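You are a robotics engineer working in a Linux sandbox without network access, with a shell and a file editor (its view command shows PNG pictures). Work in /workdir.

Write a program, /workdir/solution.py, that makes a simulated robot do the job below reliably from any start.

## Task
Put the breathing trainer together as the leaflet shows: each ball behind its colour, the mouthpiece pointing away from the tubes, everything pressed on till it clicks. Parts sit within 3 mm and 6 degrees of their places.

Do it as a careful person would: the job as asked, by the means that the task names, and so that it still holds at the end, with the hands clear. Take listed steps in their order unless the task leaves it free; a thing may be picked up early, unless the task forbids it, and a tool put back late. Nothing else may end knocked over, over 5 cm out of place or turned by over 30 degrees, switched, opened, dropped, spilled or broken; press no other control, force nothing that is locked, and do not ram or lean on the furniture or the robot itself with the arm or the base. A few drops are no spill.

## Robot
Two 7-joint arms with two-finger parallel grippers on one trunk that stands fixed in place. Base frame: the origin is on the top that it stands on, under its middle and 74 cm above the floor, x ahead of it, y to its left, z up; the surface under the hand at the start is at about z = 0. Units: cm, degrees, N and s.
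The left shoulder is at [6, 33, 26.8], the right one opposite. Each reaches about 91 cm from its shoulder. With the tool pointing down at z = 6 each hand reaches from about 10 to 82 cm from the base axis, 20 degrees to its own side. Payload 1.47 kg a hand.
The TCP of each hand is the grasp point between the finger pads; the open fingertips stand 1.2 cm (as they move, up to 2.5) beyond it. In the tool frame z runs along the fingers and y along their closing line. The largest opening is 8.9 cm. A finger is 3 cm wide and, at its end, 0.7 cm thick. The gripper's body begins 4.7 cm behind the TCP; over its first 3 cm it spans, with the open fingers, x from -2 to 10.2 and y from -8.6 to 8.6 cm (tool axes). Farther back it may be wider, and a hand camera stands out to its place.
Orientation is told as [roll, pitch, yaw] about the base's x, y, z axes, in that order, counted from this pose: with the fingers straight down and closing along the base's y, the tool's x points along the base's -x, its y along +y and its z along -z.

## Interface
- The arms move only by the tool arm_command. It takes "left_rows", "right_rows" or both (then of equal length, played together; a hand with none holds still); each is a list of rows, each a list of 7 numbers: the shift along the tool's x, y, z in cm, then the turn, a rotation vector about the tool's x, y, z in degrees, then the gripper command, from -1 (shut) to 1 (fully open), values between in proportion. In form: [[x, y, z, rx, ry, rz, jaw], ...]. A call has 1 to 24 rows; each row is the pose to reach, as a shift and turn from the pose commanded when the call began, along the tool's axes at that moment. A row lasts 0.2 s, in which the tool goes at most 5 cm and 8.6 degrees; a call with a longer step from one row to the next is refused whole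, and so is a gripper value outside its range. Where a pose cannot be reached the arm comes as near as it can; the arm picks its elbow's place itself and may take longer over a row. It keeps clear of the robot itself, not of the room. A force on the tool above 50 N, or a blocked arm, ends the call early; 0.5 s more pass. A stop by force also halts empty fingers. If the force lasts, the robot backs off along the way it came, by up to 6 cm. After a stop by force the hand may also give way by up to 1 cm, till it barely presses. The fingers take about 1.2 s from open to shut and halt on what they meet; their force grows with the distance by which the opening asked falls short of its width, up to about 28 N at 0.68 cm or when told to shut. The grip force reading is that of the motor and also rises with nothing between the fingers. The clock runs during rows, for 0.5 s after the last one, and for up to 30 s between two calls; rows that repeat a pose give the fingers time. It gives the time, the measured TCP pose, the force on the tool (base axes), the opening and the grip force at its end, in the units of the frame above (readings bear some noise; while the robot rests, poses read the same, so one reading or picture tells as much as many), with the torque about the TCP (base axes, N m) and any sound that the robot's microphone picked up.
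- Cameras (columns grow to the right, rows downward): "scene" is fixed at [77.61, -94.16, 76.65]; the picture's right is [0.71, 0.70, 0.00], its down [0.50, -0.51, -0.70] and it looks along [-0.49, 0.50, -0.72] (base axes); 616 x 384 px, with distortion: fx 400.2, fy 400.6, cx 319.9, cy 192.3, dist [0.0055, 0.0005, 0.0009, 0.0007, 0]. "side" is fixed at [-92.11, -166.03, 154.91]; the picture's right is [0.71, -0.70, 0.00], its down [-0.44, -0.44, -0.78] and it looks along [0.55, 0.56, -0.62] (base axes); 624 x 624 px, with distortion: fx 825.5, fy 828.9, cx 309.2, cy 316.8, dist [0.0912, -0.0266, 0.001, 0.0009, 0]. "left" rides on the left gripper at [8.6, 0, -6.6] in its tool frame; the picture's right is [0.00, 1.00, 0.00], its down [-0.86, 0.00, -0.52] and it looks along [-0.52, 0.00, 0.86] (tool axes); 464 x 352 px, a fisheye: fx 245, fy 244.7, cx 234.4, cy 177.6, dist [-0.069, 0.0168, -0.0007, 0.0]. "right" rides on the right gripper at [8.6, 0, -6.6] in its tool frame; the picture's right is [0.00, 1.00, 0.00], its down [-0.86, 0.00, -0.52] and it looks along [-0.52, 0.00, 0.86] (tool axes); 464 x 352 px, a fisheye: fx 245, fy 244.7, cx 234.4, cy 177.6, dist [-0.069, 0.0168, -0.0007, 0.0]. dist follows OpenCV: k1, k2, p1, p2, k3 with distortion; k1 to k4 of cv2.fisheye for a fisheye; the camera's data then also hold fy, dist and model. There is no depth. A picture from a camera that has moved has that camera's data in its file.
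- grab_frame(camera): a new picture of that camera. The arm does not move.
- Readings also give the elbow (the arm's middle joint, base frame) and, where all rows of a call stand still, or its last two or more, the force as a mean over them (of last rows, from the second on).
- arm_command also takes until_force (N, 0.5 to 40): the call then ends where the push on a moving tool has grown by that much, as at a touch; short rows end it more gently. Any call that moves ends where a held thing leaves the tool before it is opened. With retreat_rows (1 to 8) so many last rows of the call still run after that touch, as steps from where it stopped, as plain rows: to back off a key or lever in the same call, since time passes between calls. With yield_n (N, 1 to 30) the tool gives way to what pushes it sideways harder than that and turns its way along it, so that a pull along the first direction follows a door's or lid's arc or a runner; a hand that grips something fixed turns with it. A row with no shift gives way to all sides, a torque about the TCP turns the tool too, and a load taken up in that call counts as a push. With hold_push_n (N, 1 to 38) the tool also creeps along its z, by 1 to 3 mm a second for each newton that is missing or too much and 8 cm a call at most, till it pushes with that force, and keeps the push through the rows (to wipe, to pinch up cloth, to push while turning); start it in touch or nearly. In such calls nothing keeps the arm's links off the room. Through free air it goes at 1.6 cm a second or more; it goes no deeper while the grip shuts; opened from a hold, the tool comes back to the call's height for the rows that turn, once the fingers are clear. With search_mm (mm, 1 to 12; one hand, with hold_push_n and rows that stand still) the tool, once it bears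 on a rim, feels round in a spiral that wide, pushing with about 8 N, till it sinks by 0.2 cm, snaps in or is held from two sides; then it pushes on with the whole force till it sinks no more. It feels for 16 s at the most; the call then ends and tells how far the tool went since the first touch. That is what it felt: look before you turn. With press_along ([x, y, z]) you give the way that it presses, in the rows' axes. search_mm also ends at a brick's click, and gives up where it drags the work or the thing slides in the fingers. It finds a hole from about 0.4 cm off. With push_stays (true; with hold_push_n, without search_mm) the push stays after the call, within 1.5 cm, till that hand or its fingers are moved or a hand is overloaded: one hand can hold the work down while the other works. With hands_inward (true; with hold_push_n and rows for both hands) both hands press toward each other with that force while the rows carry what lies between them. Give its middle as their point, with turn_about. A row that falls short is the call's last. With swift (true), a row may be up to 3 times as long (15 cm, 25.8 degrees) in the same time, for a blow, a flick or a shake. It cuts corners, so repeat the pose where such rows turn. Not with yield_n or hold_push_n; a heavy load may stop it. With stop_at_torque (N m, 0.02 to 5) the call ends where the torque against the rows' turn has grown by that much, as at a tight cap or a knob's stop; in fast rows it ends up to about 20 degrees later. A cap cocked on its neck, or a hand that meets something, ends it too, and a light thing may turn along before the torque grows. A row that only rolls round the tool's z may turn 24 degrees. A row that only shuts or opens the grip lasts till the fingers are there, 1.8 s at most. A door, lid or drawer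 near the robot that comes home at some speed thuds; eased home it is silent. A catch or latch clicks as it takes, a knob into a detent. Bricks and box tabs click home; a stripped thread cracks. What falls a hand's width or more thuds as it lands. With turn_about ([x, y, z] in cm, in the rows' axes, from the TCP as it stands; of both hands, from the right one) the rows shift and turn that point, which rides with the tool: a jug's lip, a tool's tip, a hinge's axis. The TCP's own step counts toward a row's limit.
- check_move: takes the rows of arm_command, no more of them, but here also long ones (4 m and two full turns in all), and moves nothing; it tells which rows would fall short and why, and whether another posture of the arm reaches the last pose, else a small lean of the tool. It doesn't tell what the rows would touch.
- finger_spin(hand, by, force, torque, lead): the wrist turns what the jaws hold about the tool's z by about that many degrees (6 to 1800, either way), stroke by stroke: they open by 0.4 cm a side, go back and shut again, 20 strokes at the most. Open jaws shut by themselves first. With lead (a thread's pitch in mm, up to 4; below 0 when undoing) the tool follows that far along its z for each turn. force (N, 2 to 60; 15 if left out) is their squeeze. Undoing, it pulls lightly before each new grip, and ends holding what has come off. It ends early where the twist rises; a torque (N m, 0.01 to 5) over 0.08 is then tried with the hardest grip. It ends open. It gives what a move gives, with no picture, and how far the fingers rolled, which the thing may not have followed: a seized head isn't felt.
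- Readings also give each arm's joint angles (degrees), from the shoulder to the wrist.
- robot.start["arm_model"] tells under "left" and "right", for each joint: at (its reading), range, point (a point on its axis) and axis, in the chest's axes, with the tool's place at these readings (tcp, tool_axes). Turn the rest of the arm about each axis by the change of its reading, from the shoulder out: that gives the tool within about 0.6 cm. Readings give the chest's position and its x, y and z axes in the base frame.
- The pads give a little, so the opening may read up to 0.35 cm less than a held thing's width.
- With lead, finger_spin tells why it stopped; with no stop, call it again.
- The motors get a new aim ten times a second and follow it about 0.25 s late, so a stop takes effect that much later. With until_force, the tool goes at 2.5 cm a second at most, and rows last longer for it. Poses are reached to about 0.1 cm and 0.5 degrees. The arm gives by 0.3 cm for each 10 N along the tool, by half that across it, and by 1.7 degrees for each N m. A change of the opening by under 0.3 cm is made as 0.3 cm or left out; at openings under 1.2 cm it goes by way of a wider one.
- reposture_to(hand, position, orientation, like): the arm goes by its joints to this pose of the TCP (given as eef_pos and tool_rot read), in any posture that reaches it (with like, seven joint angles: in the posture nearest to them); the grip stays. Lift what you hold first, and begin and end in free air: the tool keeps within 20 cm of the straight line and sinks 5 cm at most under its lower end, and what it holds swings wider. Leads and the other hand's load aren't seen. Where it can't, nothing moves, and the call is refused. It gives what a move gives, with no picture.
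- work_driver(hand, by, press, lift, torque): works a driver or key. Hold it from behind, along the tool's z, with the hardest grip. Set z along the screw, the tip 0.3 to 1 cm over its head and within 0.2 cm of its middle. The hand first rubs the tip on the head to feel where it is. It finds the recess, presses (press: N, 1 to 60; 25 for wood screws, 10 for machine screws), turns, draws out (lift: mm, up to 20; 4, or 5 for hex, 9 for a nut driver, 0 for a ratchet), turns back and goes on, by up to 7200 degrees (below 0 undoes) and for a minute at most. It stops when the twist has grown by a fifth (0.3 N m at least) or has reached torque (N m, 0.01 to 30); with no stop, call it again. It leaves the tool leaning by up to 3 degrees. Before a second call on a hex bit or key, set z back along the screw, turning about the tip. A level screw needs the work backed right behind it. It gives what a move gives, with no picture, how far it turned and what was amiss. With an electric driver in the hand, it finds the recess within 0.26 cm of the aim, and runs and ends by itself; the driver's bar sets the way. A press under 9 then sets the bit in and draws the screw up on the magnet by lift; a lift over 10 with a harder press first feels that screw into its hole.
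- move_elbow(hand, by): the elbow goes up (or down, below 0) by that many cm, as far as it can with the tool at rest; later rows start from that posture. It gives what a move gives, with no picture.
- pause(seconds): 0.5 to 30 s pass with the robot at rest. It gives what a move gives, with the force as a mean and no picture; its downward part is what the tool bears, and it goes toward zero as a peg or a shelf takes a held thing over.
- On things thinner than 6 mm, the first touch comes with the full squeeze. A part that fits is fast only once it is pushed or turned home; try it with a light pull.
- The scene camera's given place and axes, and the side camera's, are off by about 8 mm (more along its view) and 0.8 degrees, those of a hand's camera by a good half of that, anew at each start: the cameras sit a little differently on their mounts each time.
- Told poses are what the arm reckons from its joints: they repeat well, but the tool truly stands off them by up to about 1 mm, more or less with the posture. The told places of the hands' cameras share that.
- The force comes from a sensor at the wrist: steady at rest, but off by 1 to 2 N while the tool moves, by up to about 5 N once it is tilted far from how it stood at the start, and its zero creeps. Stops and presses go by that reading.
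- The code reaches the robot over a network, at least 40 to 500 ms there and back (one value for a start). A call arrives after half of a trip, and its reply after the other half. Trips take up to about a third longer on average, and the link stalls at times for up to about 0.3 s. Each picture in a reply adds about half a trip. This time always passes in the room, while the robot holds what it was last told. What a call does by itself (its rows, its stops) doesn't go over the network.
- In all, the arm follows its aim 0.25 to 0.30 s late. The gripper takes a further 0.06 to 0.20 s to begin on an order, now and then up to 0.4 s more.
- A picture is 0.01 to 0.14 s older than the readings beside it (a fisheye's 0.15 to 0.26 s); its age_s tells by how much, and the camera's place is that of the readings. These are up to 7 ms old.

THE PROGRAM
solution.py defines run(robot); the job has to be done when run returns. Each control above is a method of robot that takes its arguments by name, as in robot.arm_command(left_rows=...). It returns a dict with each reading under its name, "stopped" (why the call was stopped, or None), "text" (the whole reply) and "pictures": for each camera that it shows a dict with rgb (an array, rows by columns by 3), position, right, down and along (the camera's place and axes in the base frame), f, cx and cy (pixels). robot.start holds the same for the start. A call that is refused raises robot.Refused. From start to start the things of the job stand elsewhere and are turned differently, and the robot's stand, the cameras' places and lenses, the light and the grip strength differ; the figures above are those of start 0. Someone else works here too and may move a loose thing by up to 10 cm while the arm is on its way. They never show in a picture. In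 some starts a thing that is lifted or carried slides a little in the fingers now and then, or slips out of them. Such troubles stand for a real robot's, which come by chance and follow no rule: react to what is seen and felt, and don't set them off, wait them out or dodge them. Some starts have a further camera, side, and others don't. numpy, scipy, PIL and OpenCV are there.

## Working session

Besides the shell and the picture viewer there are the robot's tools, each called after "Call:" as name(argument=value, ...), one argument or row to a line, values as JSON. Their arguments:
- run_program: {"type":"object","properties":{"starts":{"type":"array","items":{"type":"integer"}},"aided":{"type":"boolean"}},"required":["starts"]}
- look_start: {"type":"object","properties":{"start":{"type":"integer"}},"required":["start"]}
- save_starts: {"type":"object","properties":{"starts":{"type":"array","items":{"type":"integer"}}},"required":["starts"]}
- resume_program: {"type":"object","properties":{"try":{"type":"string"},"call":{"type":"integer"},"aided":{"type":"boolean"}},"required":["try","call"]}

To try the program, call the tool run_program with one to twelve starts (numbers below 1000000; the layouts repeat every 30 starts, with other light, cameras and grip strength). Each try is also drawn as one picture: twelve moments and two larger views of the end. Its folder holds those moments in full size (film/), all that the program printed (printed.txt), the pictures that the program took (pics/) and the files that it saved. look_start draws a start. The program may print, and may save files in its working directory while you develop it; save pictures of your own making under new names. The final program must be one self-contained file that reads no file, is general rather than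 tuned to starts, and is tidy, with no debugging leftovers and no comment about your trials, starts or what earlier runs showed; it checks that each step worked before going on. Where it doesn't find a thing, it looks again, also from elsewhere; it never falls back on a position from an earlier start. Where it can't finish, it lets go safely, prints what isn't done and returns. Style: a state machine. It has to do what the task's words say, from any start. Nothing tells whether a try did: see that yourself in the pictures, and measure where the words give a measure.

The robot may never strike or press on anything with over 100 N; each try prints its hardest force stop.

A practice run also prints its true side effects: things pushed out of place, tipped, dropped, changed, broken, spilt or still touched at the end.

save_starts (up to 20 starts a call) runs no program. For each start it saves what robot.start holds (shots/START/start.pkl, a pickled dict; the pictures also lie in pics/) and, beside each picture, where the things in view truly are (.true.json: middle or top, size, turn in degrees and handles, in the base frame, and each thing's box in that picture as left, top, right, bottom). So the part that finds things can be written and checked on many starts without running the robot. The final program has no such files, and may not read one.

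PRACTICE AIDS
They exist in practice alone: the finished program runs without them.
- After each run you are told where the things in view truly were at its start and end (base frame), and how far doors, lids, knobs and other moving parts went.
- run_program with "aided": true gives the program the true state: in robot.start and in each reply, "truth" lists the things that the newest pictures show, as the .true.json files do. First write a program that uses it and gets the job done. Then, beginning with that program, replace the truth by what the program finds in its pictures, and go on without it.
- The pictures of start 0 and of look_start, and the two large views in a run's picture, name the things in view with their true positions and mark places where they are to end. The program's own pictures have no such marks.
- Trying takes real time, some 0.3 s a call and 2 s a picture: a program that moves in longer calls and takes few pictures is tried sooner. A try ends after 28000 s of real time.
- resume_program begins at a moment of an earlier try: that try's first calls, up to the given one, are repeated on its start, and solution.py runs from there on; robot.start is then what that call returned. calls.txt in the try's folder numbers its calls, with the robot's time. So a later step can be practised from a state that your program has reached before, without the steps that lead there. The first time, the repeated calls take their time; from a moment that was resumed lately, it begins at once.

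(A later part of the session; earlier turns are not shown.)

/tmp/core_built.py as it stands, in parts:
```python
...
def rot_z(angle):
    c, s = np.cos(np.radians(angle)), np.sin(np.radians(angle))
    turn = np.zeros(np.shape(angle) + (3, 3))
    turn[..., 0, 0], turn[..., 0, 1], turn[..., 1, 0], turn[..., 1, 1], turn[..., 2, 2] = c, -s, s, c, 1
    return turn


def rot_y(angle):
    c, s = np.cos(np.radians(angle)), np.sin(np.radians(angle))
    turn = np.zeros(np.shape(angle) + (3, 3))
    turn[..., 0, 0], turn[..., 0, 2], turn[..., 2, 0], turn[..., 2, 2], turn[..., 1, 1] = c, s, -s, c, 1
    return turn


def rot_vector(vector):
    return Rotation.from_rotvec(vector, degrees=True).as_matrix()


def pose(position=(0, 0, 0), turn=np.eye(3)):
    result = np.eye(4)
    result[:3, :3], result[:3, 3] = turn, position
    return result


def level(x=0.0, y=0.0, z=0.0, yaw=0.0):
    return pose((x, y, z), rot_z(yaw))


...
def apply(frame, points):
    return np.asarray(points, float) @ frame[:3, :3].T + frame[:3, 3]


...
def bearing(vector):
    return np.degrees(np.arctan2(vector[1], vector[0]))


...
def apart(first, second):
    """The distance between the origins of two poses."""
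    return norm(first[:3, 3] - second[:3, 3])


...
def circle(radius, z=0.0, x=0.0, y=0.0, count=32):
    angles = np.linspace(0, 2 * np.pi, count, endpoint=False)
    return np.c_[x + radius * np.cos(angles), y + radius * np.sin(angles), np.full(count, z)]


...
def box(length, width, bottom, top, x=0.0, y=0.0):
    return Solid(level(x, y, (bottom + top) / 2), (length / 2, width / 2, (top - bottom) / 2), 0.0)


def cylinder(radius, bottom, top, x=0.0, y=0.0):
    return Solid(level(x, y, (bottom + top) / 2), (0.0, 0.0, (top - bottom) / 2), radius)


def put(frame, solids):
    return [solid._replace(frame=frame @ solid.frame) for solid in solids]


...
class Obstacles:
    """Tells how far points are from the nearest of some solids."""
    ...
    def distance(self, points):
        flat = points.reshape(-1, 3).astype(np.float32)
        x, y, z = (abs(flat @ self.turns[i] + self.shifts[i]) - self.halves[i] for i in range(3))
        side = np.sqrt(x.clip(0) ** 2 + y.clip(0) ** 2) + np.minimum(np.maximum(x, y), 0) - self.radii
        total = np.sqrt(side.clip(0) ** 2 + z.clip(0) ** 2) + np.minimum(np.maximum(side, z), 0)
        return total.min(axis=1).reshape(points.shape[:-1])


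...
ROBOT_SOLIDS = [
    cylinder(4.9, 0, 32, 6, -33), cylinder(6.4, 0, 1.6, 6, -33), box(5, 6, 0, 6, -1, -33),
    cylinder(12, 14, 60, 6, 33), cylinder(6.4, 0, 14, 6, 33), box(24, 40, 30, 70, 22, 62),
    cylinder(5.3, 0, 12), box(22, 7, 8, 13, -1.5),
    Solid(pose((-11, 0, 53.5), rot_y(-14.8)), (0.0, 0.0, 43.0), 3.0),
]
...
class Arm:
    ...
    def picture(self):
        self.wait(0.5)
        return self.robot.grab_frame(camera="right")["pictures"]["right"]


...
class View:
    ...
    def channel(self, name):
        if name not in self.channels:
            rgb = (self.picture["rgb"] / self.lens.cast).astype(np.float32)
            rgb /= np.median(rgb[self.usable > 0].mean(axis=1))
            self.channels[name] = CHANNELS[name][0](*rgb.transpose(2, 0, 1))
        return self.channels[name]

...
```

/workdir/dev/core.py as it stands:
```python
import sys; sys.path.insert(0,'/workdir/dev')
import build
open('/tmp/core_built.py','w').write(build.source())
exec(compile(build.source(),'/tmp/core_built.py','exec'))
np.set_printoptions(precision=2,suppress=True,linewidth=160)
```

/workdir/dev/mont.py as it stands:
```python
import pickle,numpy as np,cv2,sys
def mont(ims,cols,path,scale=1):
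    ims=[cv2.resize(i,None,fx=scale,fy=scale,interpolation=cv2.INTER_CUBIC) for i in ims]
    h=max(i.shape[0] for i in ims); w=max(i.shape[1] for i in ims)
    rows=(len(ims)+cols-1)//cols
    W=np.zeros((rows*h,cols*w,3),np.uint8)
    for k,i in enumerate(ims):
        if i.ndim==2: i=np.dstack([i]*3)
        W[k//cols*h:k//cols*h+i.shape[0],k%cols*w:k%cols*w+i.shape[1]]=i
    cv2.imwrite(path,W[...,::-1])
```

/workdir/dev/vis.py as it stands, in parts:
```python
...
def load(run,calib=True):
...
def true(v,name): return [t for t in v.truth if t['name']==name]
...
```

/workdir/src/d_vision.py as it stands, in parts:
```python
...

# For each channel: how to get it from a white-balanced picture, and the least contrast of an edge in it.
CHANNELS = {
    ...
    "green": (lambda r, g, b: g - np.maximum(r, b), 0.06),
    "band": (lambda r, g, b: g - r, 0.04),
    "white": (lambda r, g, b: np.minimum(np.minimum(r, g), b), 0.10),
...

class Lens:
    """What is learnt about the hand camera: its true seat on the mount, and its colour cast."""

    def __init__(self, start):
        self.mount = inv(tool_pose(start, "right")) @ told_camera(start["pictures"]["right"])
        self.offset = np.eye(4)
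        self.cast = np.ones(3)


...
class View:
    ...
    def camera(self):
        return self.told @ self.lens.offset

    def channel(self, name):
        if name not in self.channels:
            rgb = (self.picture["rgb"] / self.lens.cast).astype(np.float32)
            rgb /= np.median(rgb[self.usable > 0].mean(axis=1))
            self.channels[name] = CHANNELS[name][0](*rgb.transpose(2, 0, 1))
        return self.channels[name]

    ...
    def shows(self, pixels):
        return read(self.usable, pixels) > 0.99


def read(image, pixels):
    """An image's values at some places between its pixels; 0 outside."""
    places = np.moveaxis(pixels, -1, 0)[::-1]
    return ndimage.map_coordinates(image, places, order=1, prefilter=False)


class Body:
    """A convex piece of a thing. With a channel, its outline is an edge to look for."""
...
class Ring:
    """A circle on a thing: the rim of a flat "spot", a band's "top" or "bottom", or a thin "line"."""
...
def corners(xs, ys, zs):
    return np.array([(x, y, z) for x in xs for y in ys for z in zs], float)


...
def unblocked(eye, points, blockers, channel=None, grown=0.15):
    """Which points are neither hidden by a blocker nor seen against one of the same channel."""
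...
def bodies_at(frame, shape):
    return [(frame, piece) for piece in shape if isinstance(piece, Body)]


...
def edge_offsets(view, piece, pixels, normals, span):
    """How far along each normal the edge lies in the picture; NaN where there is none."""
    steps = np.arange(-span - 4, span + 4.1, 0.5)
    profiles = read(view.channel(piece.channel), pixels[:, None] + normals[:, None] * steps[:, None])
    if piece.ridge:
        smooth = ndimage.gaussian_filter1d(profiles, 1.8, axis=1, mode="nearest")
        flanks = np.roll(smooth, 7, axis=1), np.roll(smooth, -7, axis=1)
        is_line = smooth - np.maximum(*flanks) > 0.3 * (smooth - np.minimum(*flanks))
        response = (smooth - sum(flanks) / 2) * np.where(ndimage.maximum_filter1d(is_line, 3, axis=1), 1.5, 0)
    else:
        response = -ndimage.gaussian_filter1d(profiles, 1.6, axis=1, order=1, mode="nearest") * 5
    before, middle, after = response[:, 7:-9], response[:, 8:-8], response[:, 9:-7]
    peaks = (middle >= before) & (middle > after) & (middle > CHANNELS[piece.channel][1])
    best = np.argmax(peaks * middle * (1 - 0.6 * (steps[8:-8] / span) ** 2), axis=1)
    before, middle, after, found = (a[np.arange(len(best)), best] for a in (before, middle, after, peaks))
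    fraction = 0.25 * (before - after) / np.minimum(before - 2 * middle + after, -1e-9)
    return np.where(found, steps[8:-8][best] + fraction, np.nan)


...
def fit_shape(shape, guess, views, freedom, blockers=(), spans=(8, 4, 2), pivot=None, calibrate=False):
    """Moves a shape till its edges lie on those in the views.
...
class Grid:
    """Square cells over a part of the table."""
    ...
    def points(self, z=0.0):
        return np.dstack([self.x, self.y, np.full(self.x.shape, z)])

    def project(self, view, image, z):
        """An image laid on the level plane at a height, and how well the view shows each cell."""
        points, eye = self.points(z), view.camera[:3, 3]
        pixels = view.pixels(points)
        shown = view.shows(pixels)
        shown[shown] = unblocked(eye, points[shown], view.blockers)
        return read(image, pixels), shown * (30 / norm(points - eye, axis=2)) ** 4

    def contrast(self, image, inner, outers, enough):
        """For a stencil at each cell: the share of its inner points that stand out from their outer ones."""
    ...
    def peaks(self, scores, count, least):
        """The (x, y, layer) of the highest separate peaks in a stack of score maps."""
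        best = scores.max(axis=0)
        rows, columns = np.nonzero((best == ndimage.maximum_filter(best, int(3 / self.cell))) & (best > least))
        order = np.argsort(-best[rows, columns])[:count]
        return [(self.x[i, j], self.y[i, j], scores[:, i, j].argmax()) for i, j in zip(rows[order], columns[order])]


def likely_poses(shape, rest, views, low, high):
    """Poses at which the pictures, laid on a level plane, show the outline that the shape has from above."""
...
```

View /workdir/pics/s62.png

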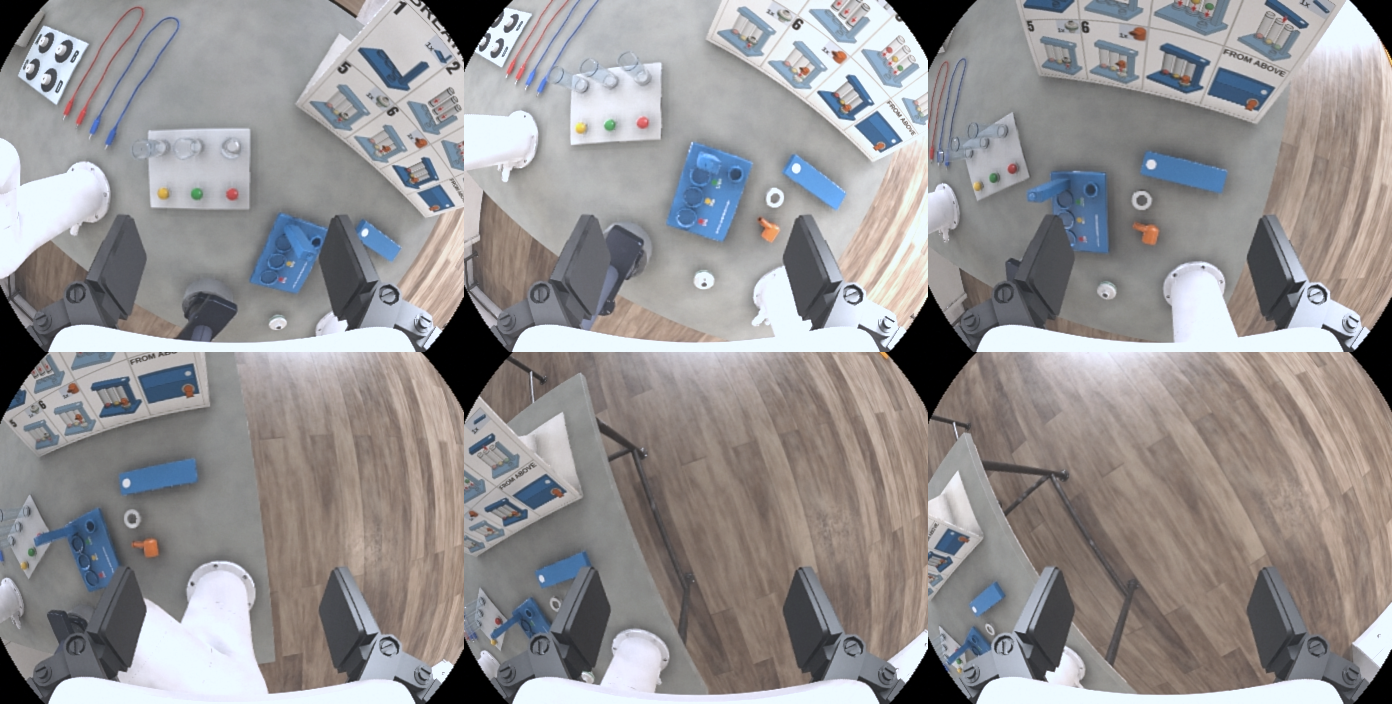

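```bash
cd /workdir && cat > src/e_parts.py <<'E'
# ---------------------------------------------------------------- the parts

# A way to lie on the table: the pose, the piece to look for, and the turn after which that looks the same.
Rest = namedtuple("Rest", "pose cue period")
# A way to be held. closing is None for any diameter; sink is how far the fingertips pass the point.
Grip = namedtuple("Grip", "point closing width sink")
# least_score: what a fit must reach to be believed; entry: how deep it goes into its seat; force: to click.
Kind = namedtuple("Kind", "name shape solids rests least_score grips round entry force",
                  defaults=((), False, 0.0, 0.0))

COLOURS = ("red", "yellow", "green")
SOCKETS = ((-4.9, 2.4), (-1.1, 2.4), (2.7, 2.4))
DOTS = ((-4.9, -0.22), (-1.1, -0.22), (2.34, -0.22))
PORT = (4.8, -3.0)
POST = (5.7, 2.4)
PLATE_TOP = 1.46
TRAY_TOP = 0.65
ALONG_X, ALONG_Y = np.eye(3)[:2]


def drum(*levels):
    """The rings of a round body, from (radius, height) pairs."""
    return [circle(radius, z) for radius, z in levels]


def dome(radius, z, height, angles):
    return [(radius * np.cos(angle), z + height * np.sin(angle)) for angle in np.radians(angles)]


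def spout(*ovals):
    """The rings of the mouthpiece's spout, from (half width, half height, distance) triples."""
    axis = pose((0, 0, 2.0), rot_vector((82, 0, 0)))
    return [apply(axis, circle(1, z) * (a, b, 1)) for a, b, z in ovals]


def tipped(angle, centre, height):
    """A pose tipped about y, with a point of the part at that height over the origin."""
    return pose((0, 0, height), rot_y(angle)) @ pose(-np.array(centre))


BASE = Kind(
    "base",
    [Body([corners((-7.54, 7.54), (-5.34, 5.34), (0.45, PLATE_TOP))], "blue"),
     Body([corners((-0.75, 0.75), (-1.25, 1.25), (PLATE_TOP, 13.03)) + (*POST, 0)], "blue"),
     Body([circle(0.5, z, *POST) for z in (13.0, 13.7)], "blue"),
     Ring("spot", "dark", 0.9, 2.7, *PORT),
     *(Ring("spot", "paint", 0.47, PLATE_TOP, *dot) for dot in DOTS)],
    [box(15.2, 10.8, 0, 1.5), box(11.2, 3.6, 0, 2.1, *SOCKETS[1]), cylinder(1.35, 0, 2.7, *PORT),
     box(1.6, 2.7, 0, 13.7, *POST)],
    [Rest(level(), 0, 180)], 0.55, [Grip((*POST, 10.5), ALONG_Y, 2.6, 1.5)])
TRAY = Kind(
    "tray", [Body([corners((-9, 9), (-7, 7), (0, TRAY_TOP))], "white")], [box(18, 14, 0, 0.6)],
    [Rest(level(), 0, 180)], 0.45)
TUBE = Kind(
    "tube", [Body(drum((1.35, 0), (1.35, 11.5)), "tint", clear=True), Ring("line", "ink", 1.42, 10.42)],
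    [cylinder(1.4, 0, 11.5)],
    [Rest(level(z=TRAY_TOP), 1, 0), Rest(tipped(90, (0, 0, 5.75), 1.4), 0, 180)], 0.33,
    [Grip((0, 0, 10.5), None, 2.8, 2.2), Grip((0, 0, 9.5), None, 2.8, 0.5)], True, 0.45, 17)
BALLS = {colour: Kind(
    colour + " ball", [Body(drum(*dome(1.02, 0, 1.02, np.arange(-82.5, 90, 15))), colour)],
    [cylinder(1.05, -1.05, 1.05)], [Rest(level(z=TRAY_TOP + 1.05), 0, 0), Rest(level(z=1.05), 0, 0)], 0.6,
    [Grip((0, 0, 0), None, 2.1, 0.65)], True) for colour in COLOURS}
COVER = Kind(
    "cover", [Body([corners((-7.07, 7.07), (-1.96, 1.96), (0, 1.8))], "blue"), Ring("spot", "white", 0.82, 1.8, POST[0])],
    [box(14.2, 4, 0, 1.8)], [Rest(level(), 0, 180)], 0.6,
    [Grip((0, 0, 0.9), ALONG_Y, 4.0, 0.6)], False, 1.25, 20)
FILTER = Kind(
    "filter",
    [Body(drum((1.9, 1.38), (1.9, 2.62)), "white"), Body(drum((0.86, 0), (0.86, 3.82)), "white"),
     Ring("bottom", "band", 1.9, 1.68), Ring("top", "band", 1.9, 2.2), Ring("spot", "dark", 0.53, 3.82)],
    [cylinder(1.9, 1.3, 2.6), cylinder(0.86, 0, 3.85)],
    [Rest(level(), 0, 0), Rest(tipped(52, (0, 0, 1.92), 1.86), 0, 360)], 0.5,
    [Grip((0, 0, 1.92), None, 3.8, 1.0)], True, 1.1, 17)
MOUTHPIECE = Kind(
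    "mouthpiece",
    [Body(drum((1.23, 0), *dome(1.23, 2.35, 0.7, (0, 20, 40, 60, 80))), "orange"),
     Body(spout((1.04, 0.52, 0.3), (1.07, 0.57, 3.33)), "orange")],
    [cylinder(1.25, 0, 3.1), box(2.2, 3.4, 1.5, 3.05, 0, -1.7)],
    [Rest(level(), 0, 360), *(Rest(tipped(angle, (0, -1.05, 1.55), 1.25), 0, 360) for angle in (-94, 94))], 0.5,
    [Grip((0, 0, 1.5), ALONG_X, 2.5, 1.0), Grip((0, -1.05, 2.2), ALONG_Y, 4.6, 0.6)], False, 1.0, 12)


E
python3 - <<'E'
import re
p='/workdir/src/d_vision.py'; s=open(p).read()
s=s.replace('''    "band": (lambda''','''    "paint": (lambda r, g, b: np.maximum(r, g) - b, 0.12),
    "band": (lambda''')
open(p,'w').write(s)
E
cat > dev/t_find.py <<'E'
from vis import *
import sys,time
NAMES={'base':'trainer base','tray':'peg drainer','tube':'clear tube','cover':'trainer cover','filter':'air filter'}
for run in sys.argv[1:]:
    V,l=load(run); S=[v for v in V if v.tag=='survey']
    print('==',run)
    for K in (BASE,TRAY,COVER,FILTER,MOUTHPIECE,*BALLS.values(),TUBE):
        t0=time.time()
        tr={tuple(t['centre'][:2])+(t['yaw'],t['tilt']) for v in S for t in true(v,NAMES.get(K.name,K.name))}
        out=[]
        for ri,r in enumerate(K.rests):
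            for g in likely_poses(K.shape,r,S,(-5,-92),(62,30)):
                c=g[:3,3]; vs=sorted(S,key=lambda v:apart(v.camera,g))[:3]
                f=fit_shape(K.shape,g,vs,(1,1,.3,0,0,10),spans=(6,4,2))
                out.append((f.score,f.seen,ri,f.pose))
        out.sort(key=lambda o:-o[0])
        print(K.name,'%.1fs'%(time.time()-t0),sorted(tr))
        print('    ',' | '.join('%.2f n%d r%d (%.1f %.1f %.1f %d)'%(s,n,ri,*F[:3,3],bearing(F[:3,1])-90) for s,n,ri,F in out[:5]))
E
cd dev && python3 t_find.py 011_start62 011_start27
```

```text
== 011_start62
base 1.8s [(16.8, -8.2, 12.0, 0)]
     0.95 n424 r0 (17.5 -7.6 -0.1 11) | 0.34 n451 r0 (17.5 -7.5 -0.1 -168) | 0.32 n436 r0 (20.9 -6.9 -0.1 11) | 0.22 n449 r0 (20.6 -6.9 -0.1 -168) | 0.16 n476 r0 (25.9 -24.8 -0.3 89)
tray 1.0s [(22.2, 14.7, -59.0, 0)]
     0.93 n340 r0 (22.9 15.5 -0.0 -239) | 0.93 n340 r0 (22.9 15.5 -0.0 -59) | 0.56 n321 r0 (47.9 -26.9 0.3 88) | 0.55 n321 r0 (47.9 -26.9 0.3 -91) | 0.41 n353 r0 (48.3 -11.2 -0.1 -91)
cover 0.9s [(28.5, -25.0, 89.0, 0)]
     0.96 n272 r0 (29.2 -24.5 -0.1 89) | 0.70 n273 r0 (29.2 -24.5 -0.1 -90) | 0.42 n250 r0 (17.9 -10.9 -0.2 -168) | 0.41 n252 r0 (17.9 -10.9 -0.2 11) | 0.31 n232 r0 (16.5 -4.3 -0.0 -168)
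filter 1.2s [(2.2, -15.9, 179.0, 0)]
     0.63 n108 r0 (2.6 -15.3 -0.2 0) | 0.37 n112 r1 (2.7 -16.9 0.6 -265) | 0.21 n168 r1 (40.4 -24.8 1.0 13) | 0.19 n175 r1 (22.3 -19.7 0.2 67) | 0.12 n169 r0 (42.2 -24.6 -0.1 0)
mouthpiece 1.8s [(16.4, -20.8, 8.0, 94)]
     0.93 n93 r1 (15.6 -21.4 1.1 -179) | 0.47 n93 r2 (18.0 -22.3 1.2 -218) | 0.41 n88 r2 (14.8 -5.1 1.5 -15) | 0.40 n76 r2 (10.9 -6.0 1.3 -12) | 0.40 n78 r0 (13.8 -8.6 -0.1 -261)
red ball 0.8s [(21.9, 7.5, -149.0, 0)]
     1.00 n42 r0 (22.5 8.2 1.6 0) | 1.00 n42 r1 (22.5 8.2 1.4 0) | 0.88 n43 r1 (29.3 -18.8 1.3 -8) | 0.49 n43 r0 (22.7 -9.6 1.8 5) | 0.40 n40 r1 (13.2 -9.0 1.0 0)
yellow ball 0.7s [(15.7, 17.8, -149.0, 0)]
     0.95 n37 r0 (16.4 18.5 1.7 5) | 0.95 n37 r1 (16.2 18.7 1.3 -4) | 0.74 n39 r1 (12.6 -9.0 1.1 -10) | 0.74 n42 r0 (22.8 -9.6 1.8 6) | 0.65 n40 r0 (12.8 -9.0 1.5 9)
green ball 1.2s [(18.8, 12.6, -149.0, 0)]
     1.00 n40 r0 (19.4 13.4 1.6 3) | 1.00 n40 r1 (19.4 13.4 1.4 0) | 0.74 n42 r0 (22.8 -9.6 1.8 5) | 0.64 n42 r1 (22.7 -9.7 1.3 -2) | 0.45 n42 r0 (16.3 -8.3 1.8 -4)
tube 4.2s [(22.6, 21.9, -149.0, 0), (25.7, 16.7, -149.0, 0), (28.8, 11.6, -149.0, 0)]
     0.43 n214 r1 (32.3 10.6 0.9 -239) | 0.37 n214 r1 (26.2 20.9 0.8 -59) | 0.35 n228 r1 (30.2 -28.5 1.3 89) | 0.32 n203 r1 (29.3 15.6 0.9 -238) | 0.31 n229 r1 (30.2 -17.1 1.4 -90)
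== 011_start27
base 1.5s [(19.9, -54.1, -11.0, 0)]
     0.81 n457 r0 (20.1 -53.7 0.8 -11) | 0.33 n495 r0 (20.1 -53.7 0.8 -191) | 0.26 n493 r0 (25.5 16.8 -0.4 0) | 0.26 n462 r0 (25.5 16.8 -0.3 -180) | 0.25 n506 r0 (25.5 5.5 -0.1 0)
tray 1.3s [(25.6, -31.4, -67.0, 0)]
     0.75 n318 r0 (25.6 -31.1 0.6 -247) | 0.74 n319 r0 (25.6 -31.1 0.6 -67) | 0.49 n346 r0 (26.0 13.1 0.4 89) | 0.49 n346 r0 (26.0 13.1 0.4 -90) | 0.48 n345 r0 (27.0 15.1 0.4 -180)
cover 1.1s [(36.6, -58.6, 76.0, 0)]
     0.78 n274 r0 (36.7 -58.4 0.7 75) | 0.54 n275 r0 (36.7 -58.4 0.7 -104) | 0.44 n276 r0 (19.8 -57.0 0.7 -191) | 0.41 n255 r0 (26.0 20.1 -0.5 0) | 0.41 n279 r0 (19.9 -57.0 0.7 -11)
filter 2.3s [(4.9, -61.1, -143.0, 0)]
     0.43 n143 r0 (4.9 -60.6 0.7 -3) | 0.25 n167 r1 (32.8 20.9 0.1 -150) | 0.22 n166 r1 (22.1 -67.0 0.4 -93) | 0.19 n152 r0 (20.0 2.1 -0.4 0) | 0.17 n133 r1 (6.6 -61.5 0.9 -205)
mouthpiece 4.2s [(20.6, -78.5, -86.0, 0)]
     0.87 n86 r0 (21.7 -78.1 0.5 -86) | 0.38 n89 r2 (21.9 -77.1 1.7 -102) | 0.34 n89 r1 (22.4 -79.4 1.6 -60) | 0.33 n81 r0 (19.5 -78.5 0.0 -256) | 0.31 n91 r1 (20.2 15.1 1.4 -225)
red ball 1.9s [(24.2, -38.4, -157.0, 0)]
     0.81 n43 r0 (24.2 -38.2 2.2 0) | 0.58 n43 r1 (24.2 -38.2 1.8 0) | 0.46 n41 r1 (15.2 -53.1 1.0 0) | 0.43 n42 r1 (19.3 -3.5 1.0 0) | 0.39 n41 r0 (15.4 -53.3 1.7 0)
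yellow ball 1.5s [(19.6, -27.4, -157.0, 0)]
     0.76 n29 r0 (19.5 -27.0 1.9 -4) | 0.61 n41 r0 (15.1 -53.2 2.1 -6) | 0.59 n29 r1 (19.5 -27.0 1.4 2) | 0.37 n41 r1 (14.9 -53.2 1.5 -3) | 0.33 n43 r0 (18.9 -54.0 1.7 -4)
green ball 1.7s [(21.9, -32.9, -157.0, 0)]
     0.83 n29 r0 (21.9 -32.7 2.0 2) | 0.62 n29 r1 (21.8 -32.7 1.4 0) | 0.46 n24 r0 (49.5 18.6 1.7 0) | 0.40 n43 r0 (18.9 -53.8 1.9 -8) | 0.38 n24 r1 (48.8 18.6 1.2 0)
tube 5.7s [(27.0, -24.3, -157.0, 0), (29.3, -29.8, -157.0, 0), (31.6, -35.3, -157.0, 0)]
     0.46 n208 r1 (33.1 20.8 0.7 -180) | 0.38 n233 r1 (33.0 1.4 1.3 -180) | 0.37 n208 r1 (21.6 20.9 0.7 0) | 0.35 n222 r1 (19.3 12.2 1.3 -90) | 0.34 n235 r1 (21.4 1.5 1.3 0)
```

```bash
cd /workdir/dev && cat > /tmp/t.py <<'E'
from vis import *
ims=[]
for run in ('011_start27','011_start35','011_start114'):
    V,l=load(run)
    v=[v for v in V if v.tag=='clear tube']
    if not v: continue
    v=v[0]
    ims.append((v.picture['rgb']/l.cast).clip(0,255).astype(np.uint8))
    ims.append(((v.channel('tint')+.02)/.18*255).clip(0,255).astype(np.uint8))
    ims.append(((v.channel('ink')+.6)/.8*255).clip(0,255).astype(np.uint8))
    tr=true(v,'clear tube'); print(run,[t['centre'] for t in tr]); c=np.array(tr[0]['centre'][:2])
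    for ri,r in enumerate(TUBE.rests):
        for g in likely_poses(TUBE.shape,r,[v],c-16,c+16):
            f=fit_shape(TUBE.shape,g,[v],(.5,.5,.1,0,0,10*ri),spans=(5,3,2))
            print('  r%d %.2f n%d'%(ri,f.score,f.seen),g[:3,3],f.pose[:3,3])
mont(ims,3,'/workdir/pics/t.png')
E
PYTHONPATH=. python3 /tmp/t.py
```

```text
Traceback (most recent call last):
  File "/tmp/t.py", line 1, in <module>
    from vis import *
  File "/workdir/dev/vis.py", line 1, in <module>
    from core import *
  File "/workdir/dev/core.py", line 4, in <module>
    exec(compile(build.source(),'/tmp/core_built.py','exec'))
    ~~~~^^^^^^^^^^^^^^^^^^^^^^^^^^^^^^^^^^^^^^^^^^^^^^^^^^^^^
  File "/tmp/core_built.py", line 10, in <module>
    import cv2
ModuleNotFoundError: No module named 'cv2'
```

View /workdir/pics/t.png

```text
The path /workdir/pics/t.png does not exist. Please provide a valid path.
```

```bash
cd /workdir/dev && echo $PYTHONPATH; cp /tmp/t.py t.py && python3 t.py
```

```text
011_start27 [[27.0, -24.3, 6.4], [29.3, -29.8, 6.4], [31.6, -35.3, 6.4]]
  r0 0.50 n132 [ 26.96 -23.98   0.65] [ 27.01 -24.     0.7 ]
  r0 0.58 n130 [ 31.76 -35.5    0.65] [ 31.78 -35.5    0.72]
  r0 0.56 n132 [ 29.36 -29.74   0.65] [ 29.39 -29.76   0.7 ]
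  r0 0.16 n129 [ 33.44 -19.06   0.65] [ 33.37 -18.99   0.63]
  r0 0.17 n130 [ 25.4  -18.7    0.65] [ 25.61 -18.67   0.65]
  r1 0.12 n124 [ 18.99 -24.15   1.4 ] [ 19.28 -24.41   1.41]
  r1 0.25 n124 [ 30.31 -22.15   1.4 ] [ 30.44 -21.82   1.4 ]
  r1 0.29 n117 [ 16.45 -26.52   1.4 ] [ 16.27 -27.01   1.41]
  r1 0.27 n117 [ 27.25 -22.58   1.4 ] [ 26.89 -22.59   1.41]
  r1 0.20 n110 [ 28.98 -45.7    1.4 ] [ 28.87 -45.61   1.37]
  r1 0.23 n108 [ 32.92 -34.9    1.4 ] [ 32.75 -34.61   1.38]
  r1 0.15 n115 [ 28.98 -43.6    1.4 ] [ 29.15 -43.61   1.4 ]
  r1 0.22 n112 [ 32.92 -32.8    1.4 ] [ 32.37 -33.3    1.43]
011_start35 [[20.2, 13.7, 6.4], [19.7, 7.7, 6.4], [19.1, 1.7, 6.4]]
  r0 0.57 n123 [19.44  2.62  0.65] [19.41  2.41  0.47]
  r0 0.50 n129 [19.92  8.38  0.65] [19.83  8.28  0.5 ]
  r0 0.11 n71 [30.12 20.14  0.65] [30.05 20.08  0.64]
  r1 0.39 n103 [13.57 -7.28  1.4 ] [13.45 -6.88  1.39]
  r1 0.37 n101 [19.32  2.68  1.4 ] [19.47  2.95  1.39]
  r1 0.23 n119 [12.52  3.93  1.4 ] [12.4   3.87  1.4 ]
  r1 0.31 n118 [22.48  9.68  1.4 ] [22.48  9.64  1.41]
  r1 0.10 n124 [12.45 12.18  1.4 ] [12.3  12.14  1.39]
  r1 0.16 n124 [23.25 16.12  1.4 ] [23.04 16.13  1.4 ]
  r1 0.15 n117 [10.3  8.7  1.4] [10.39  8.62  1.4 ]
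  r1 0.19 n117 [19.1 16.1  1.4] [19.2  16.11  1.4 ]
011_start114 [[22.5, 0.7, 6.4], [23.5, -5.2, 6.4], [24.4, -11.2, 6.4]]
  r0 0.75 n132 [23.18 -5.1   0.65] [23.27 -5.01  0.74]
  r0 0.52 n126 [ 24.14 -11.1    0.65] [ 24.09 -11.12   0.6 ]
  r0 0.57 n133 [22.34  1.02  0.65] [22.36  0.96  0.71]
  r0 0.20 n131 [26.78  6.3   0.65] [26.79  6.35  0.65]
  r0 0.13 n73 [32.3   6.18  0.65] [32.09  6.07  0.65]
  r1 0.21 n122 [14.05  1.85  1.4 ] [13.81  2.3   1.4 ]
  r1 0.18 n122 [25.55  1.85  1.4 ] [25.51  1.18  1.39]
  r1 0.21 n118 [ 15.75 -10.95   1.4 ] [ 15.99 -11.11   1.41]
  r1 0.14 n116 [24.55 -3.55  1.4 ] [24.15 -4.05  1.43]
  r1 0.21 n106 [ 21.95 -20.96   1.4 ] [ 20.59 -20.95   1.41]
  r1 0.18 n105 [23.95 -9.64  1.4 ] [23.92 -9.93  1.41]
  r1 0.17 n111 [ 14.   -13.05   1.4 ] [ 13.59 -12.87   1.4 ]
  r1 0.20 n111 [22.8  -5.65  1.4 ] [22.74 -5.55  1.39]
```

View /workdir/pics/t.png

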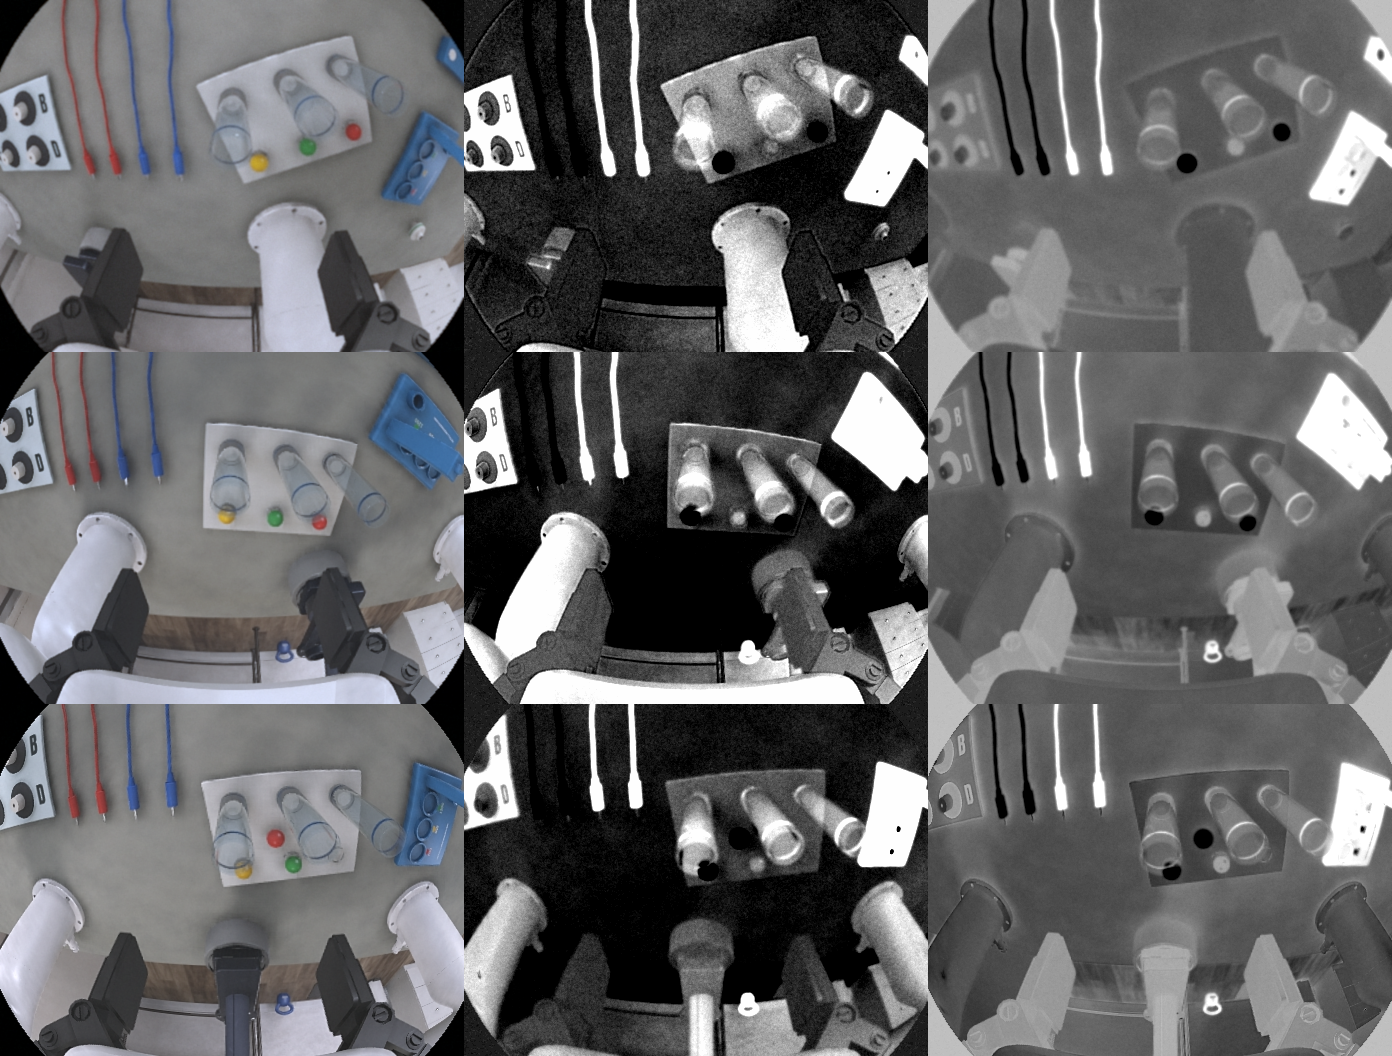

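```bash
cd /workdir && python3 - <<'E'
p='/workdir/src/d_vision.py'; s=open(p).read()
a=s.index('# For each channel'); b=s.index('class Lens')
s=s[:a]+'''# How to get a channel from a white-balanced picture, the least step at an edge, and the least value inside it.
Channel = namedtuple("Channel", "formula step inside", defaults=(-np.inf,))
CHANNELS = {
    "blue": Channel(lambda r, g, b: b - r, 0.10, 0.15),
    "tint": Channel(lambda r, g, b: (b - r).clip(-0.02, 0.16), 0.025),
    "ink": Channel(lambda r, g, b: 0.85 * b - 1.15 * r, 0.035),
    "red": Channel(lambda r, g, b: r - g - 1.5 * (g - b).clip(0), 0.10, 0.15),
    "orange": Channel(lambda r, g, b: np.minimum(2 * (r - g) - (g - b).clip(0), 2.5 * (g - b)), 0.10, 0.12),
    "yellow": Channel(lambda r, g, b: np.minimum(g - b - 0.6 * (r - g).clip(0), r - b), 0.07, 0.10),
    "green": Channel(lambda r, g, b: g - np.maximum(r, b), 0.06, 0.08),
    "paint": Channel(lambda r, g, b: np.maximum(r, g) - b, 0.12),
    "band": Channel(lambda r, g, b: g - r, 0.04),
    "white": Channel(lambda r, g, b: np.minimum(np.minimum(r, g), b), 0.10),
    "dark": Channel(lambda r, g, b: -b, 0.12),
}


'''+s[b:]
s=s.replace('CHANNELS[name][0](','CHANNELS[name].formula(').replace('CHANNELS[piece.channel][1]','CHANNELS[piece.channel].step')
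s=s.replace('''(middle > CHANNELS[piece.channel].step)
''','''(middle > CHANNELS[piece.channel].step)
    peaks &= profiles[:, 4:-12] > CHANNELS[piece.channel].inside
''')
open(p,'w').write(s)
E
git init -q 2>/dev/null; printf 'runs\nshots\npics\nstart0\n' > .gitignore; git add -A >/dev/null 2>&1; git commit -qm wip 2>&1 | tail -1
git mv src/f_plan.py src/g_plan.py
cat > src/f_scene.py <<'E'
# ---------------------------------------------------------------- what is on the table

TABLE_AREA = ((-6.0, -96.0), (72.0, 36.0))
SURE_TABLE = ((12.0, -48.0), (42.0, -2.0))
TALLEST = 14.5
LEAFLET_WIDTH = 42.0
LEAFLET_TILT = 30.3
LEAFLET_LENGTH = 31.0
UNKNOWN_LEAFLET = box(60, 160, 0, 27, 72, -30)
ON_TABLE = (1.0, 1.0, 0.4, 0, 0, 10)


def colour_cast(views):
    """The table's colour as the camera renders it; the pictures are divided by it."""
    cells = Grid(*SURE_TABLE, 1.0).points().reshape(-1, 3)
    samples = []
    for view in views:
        pixels = view.pixels(cells)
        pixels = pixels[view.shows(pixels) & unblocked(view.camera[:3, 3], cells, view.blockers)].astype(int)
        samples.append(view.picture["rgb"][pixels[:, 1], pixels[:, 0]] + 1.0)
    colours = np.vstack(samples)
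    return np.median(colours / colours.mean(axis=1, keepdims=True), axis=0)


def bare_table(grid, views):
    """The cells that some view shows as part of the table's wide, even top."""
    (x0, y0), (x1, y1) = SURE_TABLE
    seeds = (grid.x > x0) & (grid.x < x1) & (grid.y > y0) & (grid.y < y1)
    bare, patches = np.zeros(seeds.shape, bool), []
    for view in views:
        shades = np.log(view.picture["rgb"] + 8.0).transpose(2, 0, 1)
        even = np.max([ndimage.gaussian_gradient_magnitude(shade, 1.3) for shade in shades], axis=0) < 0.016
        even &= abs(view.channel("blue")) < 0.12
        labels = ndimage.label(ndimage.binary_opening(even, iterations=2))[0]
        labels, weight = grid.project(view, labels.astype(np.float32), 0.0)
        patches.append(np.where((weight > 0.04) & (labels == labels.round()), labels, 0).astype(int))
    for labels in patches * 2:
        votes = np.bincount(labels[seeds | bare], minlength=labels.max() + 1)
        votes[0] = 0
        bare |= (votes > max(0.25 * votes.max(), 40))[labels]
    return bare


def leaflet_solid(grid, bare):
    """The leaflet, found as a long straight border of the bare table, or None.

    The solid runs on to the left, where other stands may be.
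    """
    along = np.linspace(-0.5, 0.5, 21) * (LEAFLET_WIDTH - 2)
    end = LEAFLET_WIDTH / 2
    inner = [(1.5, y) for y in along] + [(5, y) for y in along]
    outer = [(-2, y) for y in along] * 2
    for side in (1, -1):
        inner += [(x, side * (end - 1.5)) for x in range(1, 8)]
        outer += [(x, side * (end + 2)) for x in range(1, 8)]
    yaws = np.arange(-24, 25, 2)
    scores = np.array([grid.contrast(1.0 - bare, inner @ turn.T, [outer @ turn.T], 1.0)
                       for turn in rot_z(yaws)[:, :2, :2]])
    for x, y, layer in grid.peaks(scores * (grid.x > 33) * (grid.x < 58), 1, 0.5):
        sheet = level(x - 0.5, y, 0, yaws[layer]) @ pose(turn=rot_y(LEAFLET_TILT))
        return put(sheet, [box(12, LEAFLET_WIDTH + 42, 0, LEAFLET_LENGTH, 6, 20)])[0]
    return None


class Thing:
    def __init__(self, kind, frame):
        self.kind, self.pose = kind, frame

    @property
    def centre(self):
        return apply(self.pose, self.kind.shape[0].centre)


class Scene:
    """Where things are, as far as that is known. Seated parts ride on the base."""

    def __init__(self):
        self.grid = Grid(*TABLE_AREA, 0.75)
        self.bare = np.zeros(self.grid.x.shape, bool)
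        self.leaflet = UNKNOWN_LEAFLET
        self.loose = []
        self.seated = []

    def of_kind(self, kind):
        return [thing for thing in self.loose if thing.kind is kind]

    def things(self, without=None):
        things = [thing for thing in self.loose if thing is not without]
        return things + [Thing(step.kind, base.pose @ step.seat)
                         for base in things if base.kind is BASE for step in self.seated]

    def solids(self, without=None):
        return ROBOT_SOLIDS + [self.leaflet] + [
            solid for thing in self.things(without) for solid in put(thing.pose, thing.kind.solids)]

    def overhead(self):
        """The obstacles for moves that pass over everything on the table, wherever it may be by now."""
        return Obstacles(ROBOT_SOLIDS + [self.leaflet, box(300, 300, -5, TALLEST)])

    def blockers(self, without=None):
        return [pair for thing in self.things(without) if thing.kind is not TRAY
                for pair in bodies_at(thing.pose, thing.kind.shape)]

    def add(self, thing):
        """Notes a thing; the table under it counts as bare for when it has gone."""
        self.loose.append(thing)
        self.bare |= Obstacles(put(thing.pose, thing.kind.solids)).distance(self.grid.points(0.5)) < 2.5

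    def clearance(self, without):
        """For each cell: how far it is from anything that stands on the table, and from the table's edge."""
        to_unknown = ndimage.distance_transform_edt(np.pad(self.bare, 1))[1:-1, 1:-1] * self.grid.cell
        return np.minimum(to_unknown, Obstacles(self.solids(without)).distance(self.grid.points(0.5)))

    def spot(self, kind, views, area=TABLE_AREA):
        """The things of a kind that the views show and that are not noted yet, the likeliest first."""
        blockers, fits = self.blockers(), []
        for rest in kind.rests:
            for guess in likely_poses(kind.shape, rest, views, *area):
                nearest = sorted(views, key=lambda view: apart(view.camera, guess))[:3]
                freedom = np.multiply(ON_TABLE, (1, 1, 1, 1, 1, rest.period > 0))
                fits.append(fit_shape(kind.shape, guess, nearest, freedom, blockers, (6, 4, 2)))
        known, found = [thing for thing in self.things() if thing.kind is kind], []
        for fit in sorted(fits, key=lambda fit: -fit.score):
            thing = Thing(kind, fit.pose)
            if believable(kind, fit) and all(norm(thing.centre - other.centre) > 2.6 for other in known + found):
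                found.append(thing)
        return found


def believable(kind, fit):
    return fit.score > kind.least_score and fit.seen >= 20


E
cat > dev/t_map.py <<'E'
from vis import *
import sys,time
ims=[]
for run in sys.argv[1:]:
    V,l=load(run); S=[v for v in V if v.tag=='survey']
    c0=l.cast; l.cast=colour_cast(S); print(run,c0,l.cast)
    sc=Scene(); t0=time.time(); b=bare_table(sc.grid,S); so=leaflet_solid(sc.grid,b); print('%.1fs'%(time.time()-t0))
    t=[t for v in S for t in true(v,'leaflet')][0]
    F=level(*t['centre'][:2],0,t['yaw']); print('true front',apply(F,(0,-9.65,0)),t['yaw']+90)
    if so: print('found',apply(so.frame,(-6,-20,-15.5)),bearing(so.frame[:3,1])-90)
    ims.append((b[::-1,::-1]*255).astype(np.uint8))
mont(ims,2,'/workdir/pics/t.png',3)
E
cd dev; python3 t_map.py 011_start{27,35,62,114}
```

```text
bash: line 94: git: command not found
011_start27 [1.18 0.99 0.83] [1.18 0.99 0.83]
0.3s
true front [ 44.15 -56.27   0.  ] 1.0
found [ 43.75 -57.     0.  ] 0.0
011_start35 [1.1  1.01 0.89] [1.1  1.01 0.9 ]
0.5s
true front [ 44.95 -15.33   0.  ] -1.0
found [ 44.5 -15.    0. ] -2.0
011_start62 [1.07 1.01 0.92] [1.07 1.01 0.92]
0.6s
true front [ 40.25 -14.93   0.  ] -1.0
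found [ 38.5 -15.    0. ] 0.0
011_start114 [1.01 1.   0.99] [1.01 1.01 0.98]
0.6s
true front [ 46.36 -22.69   0.  ] -3.0
found [ 43.75 -22.5    0.  ] -4.0bash: git: command not found
```

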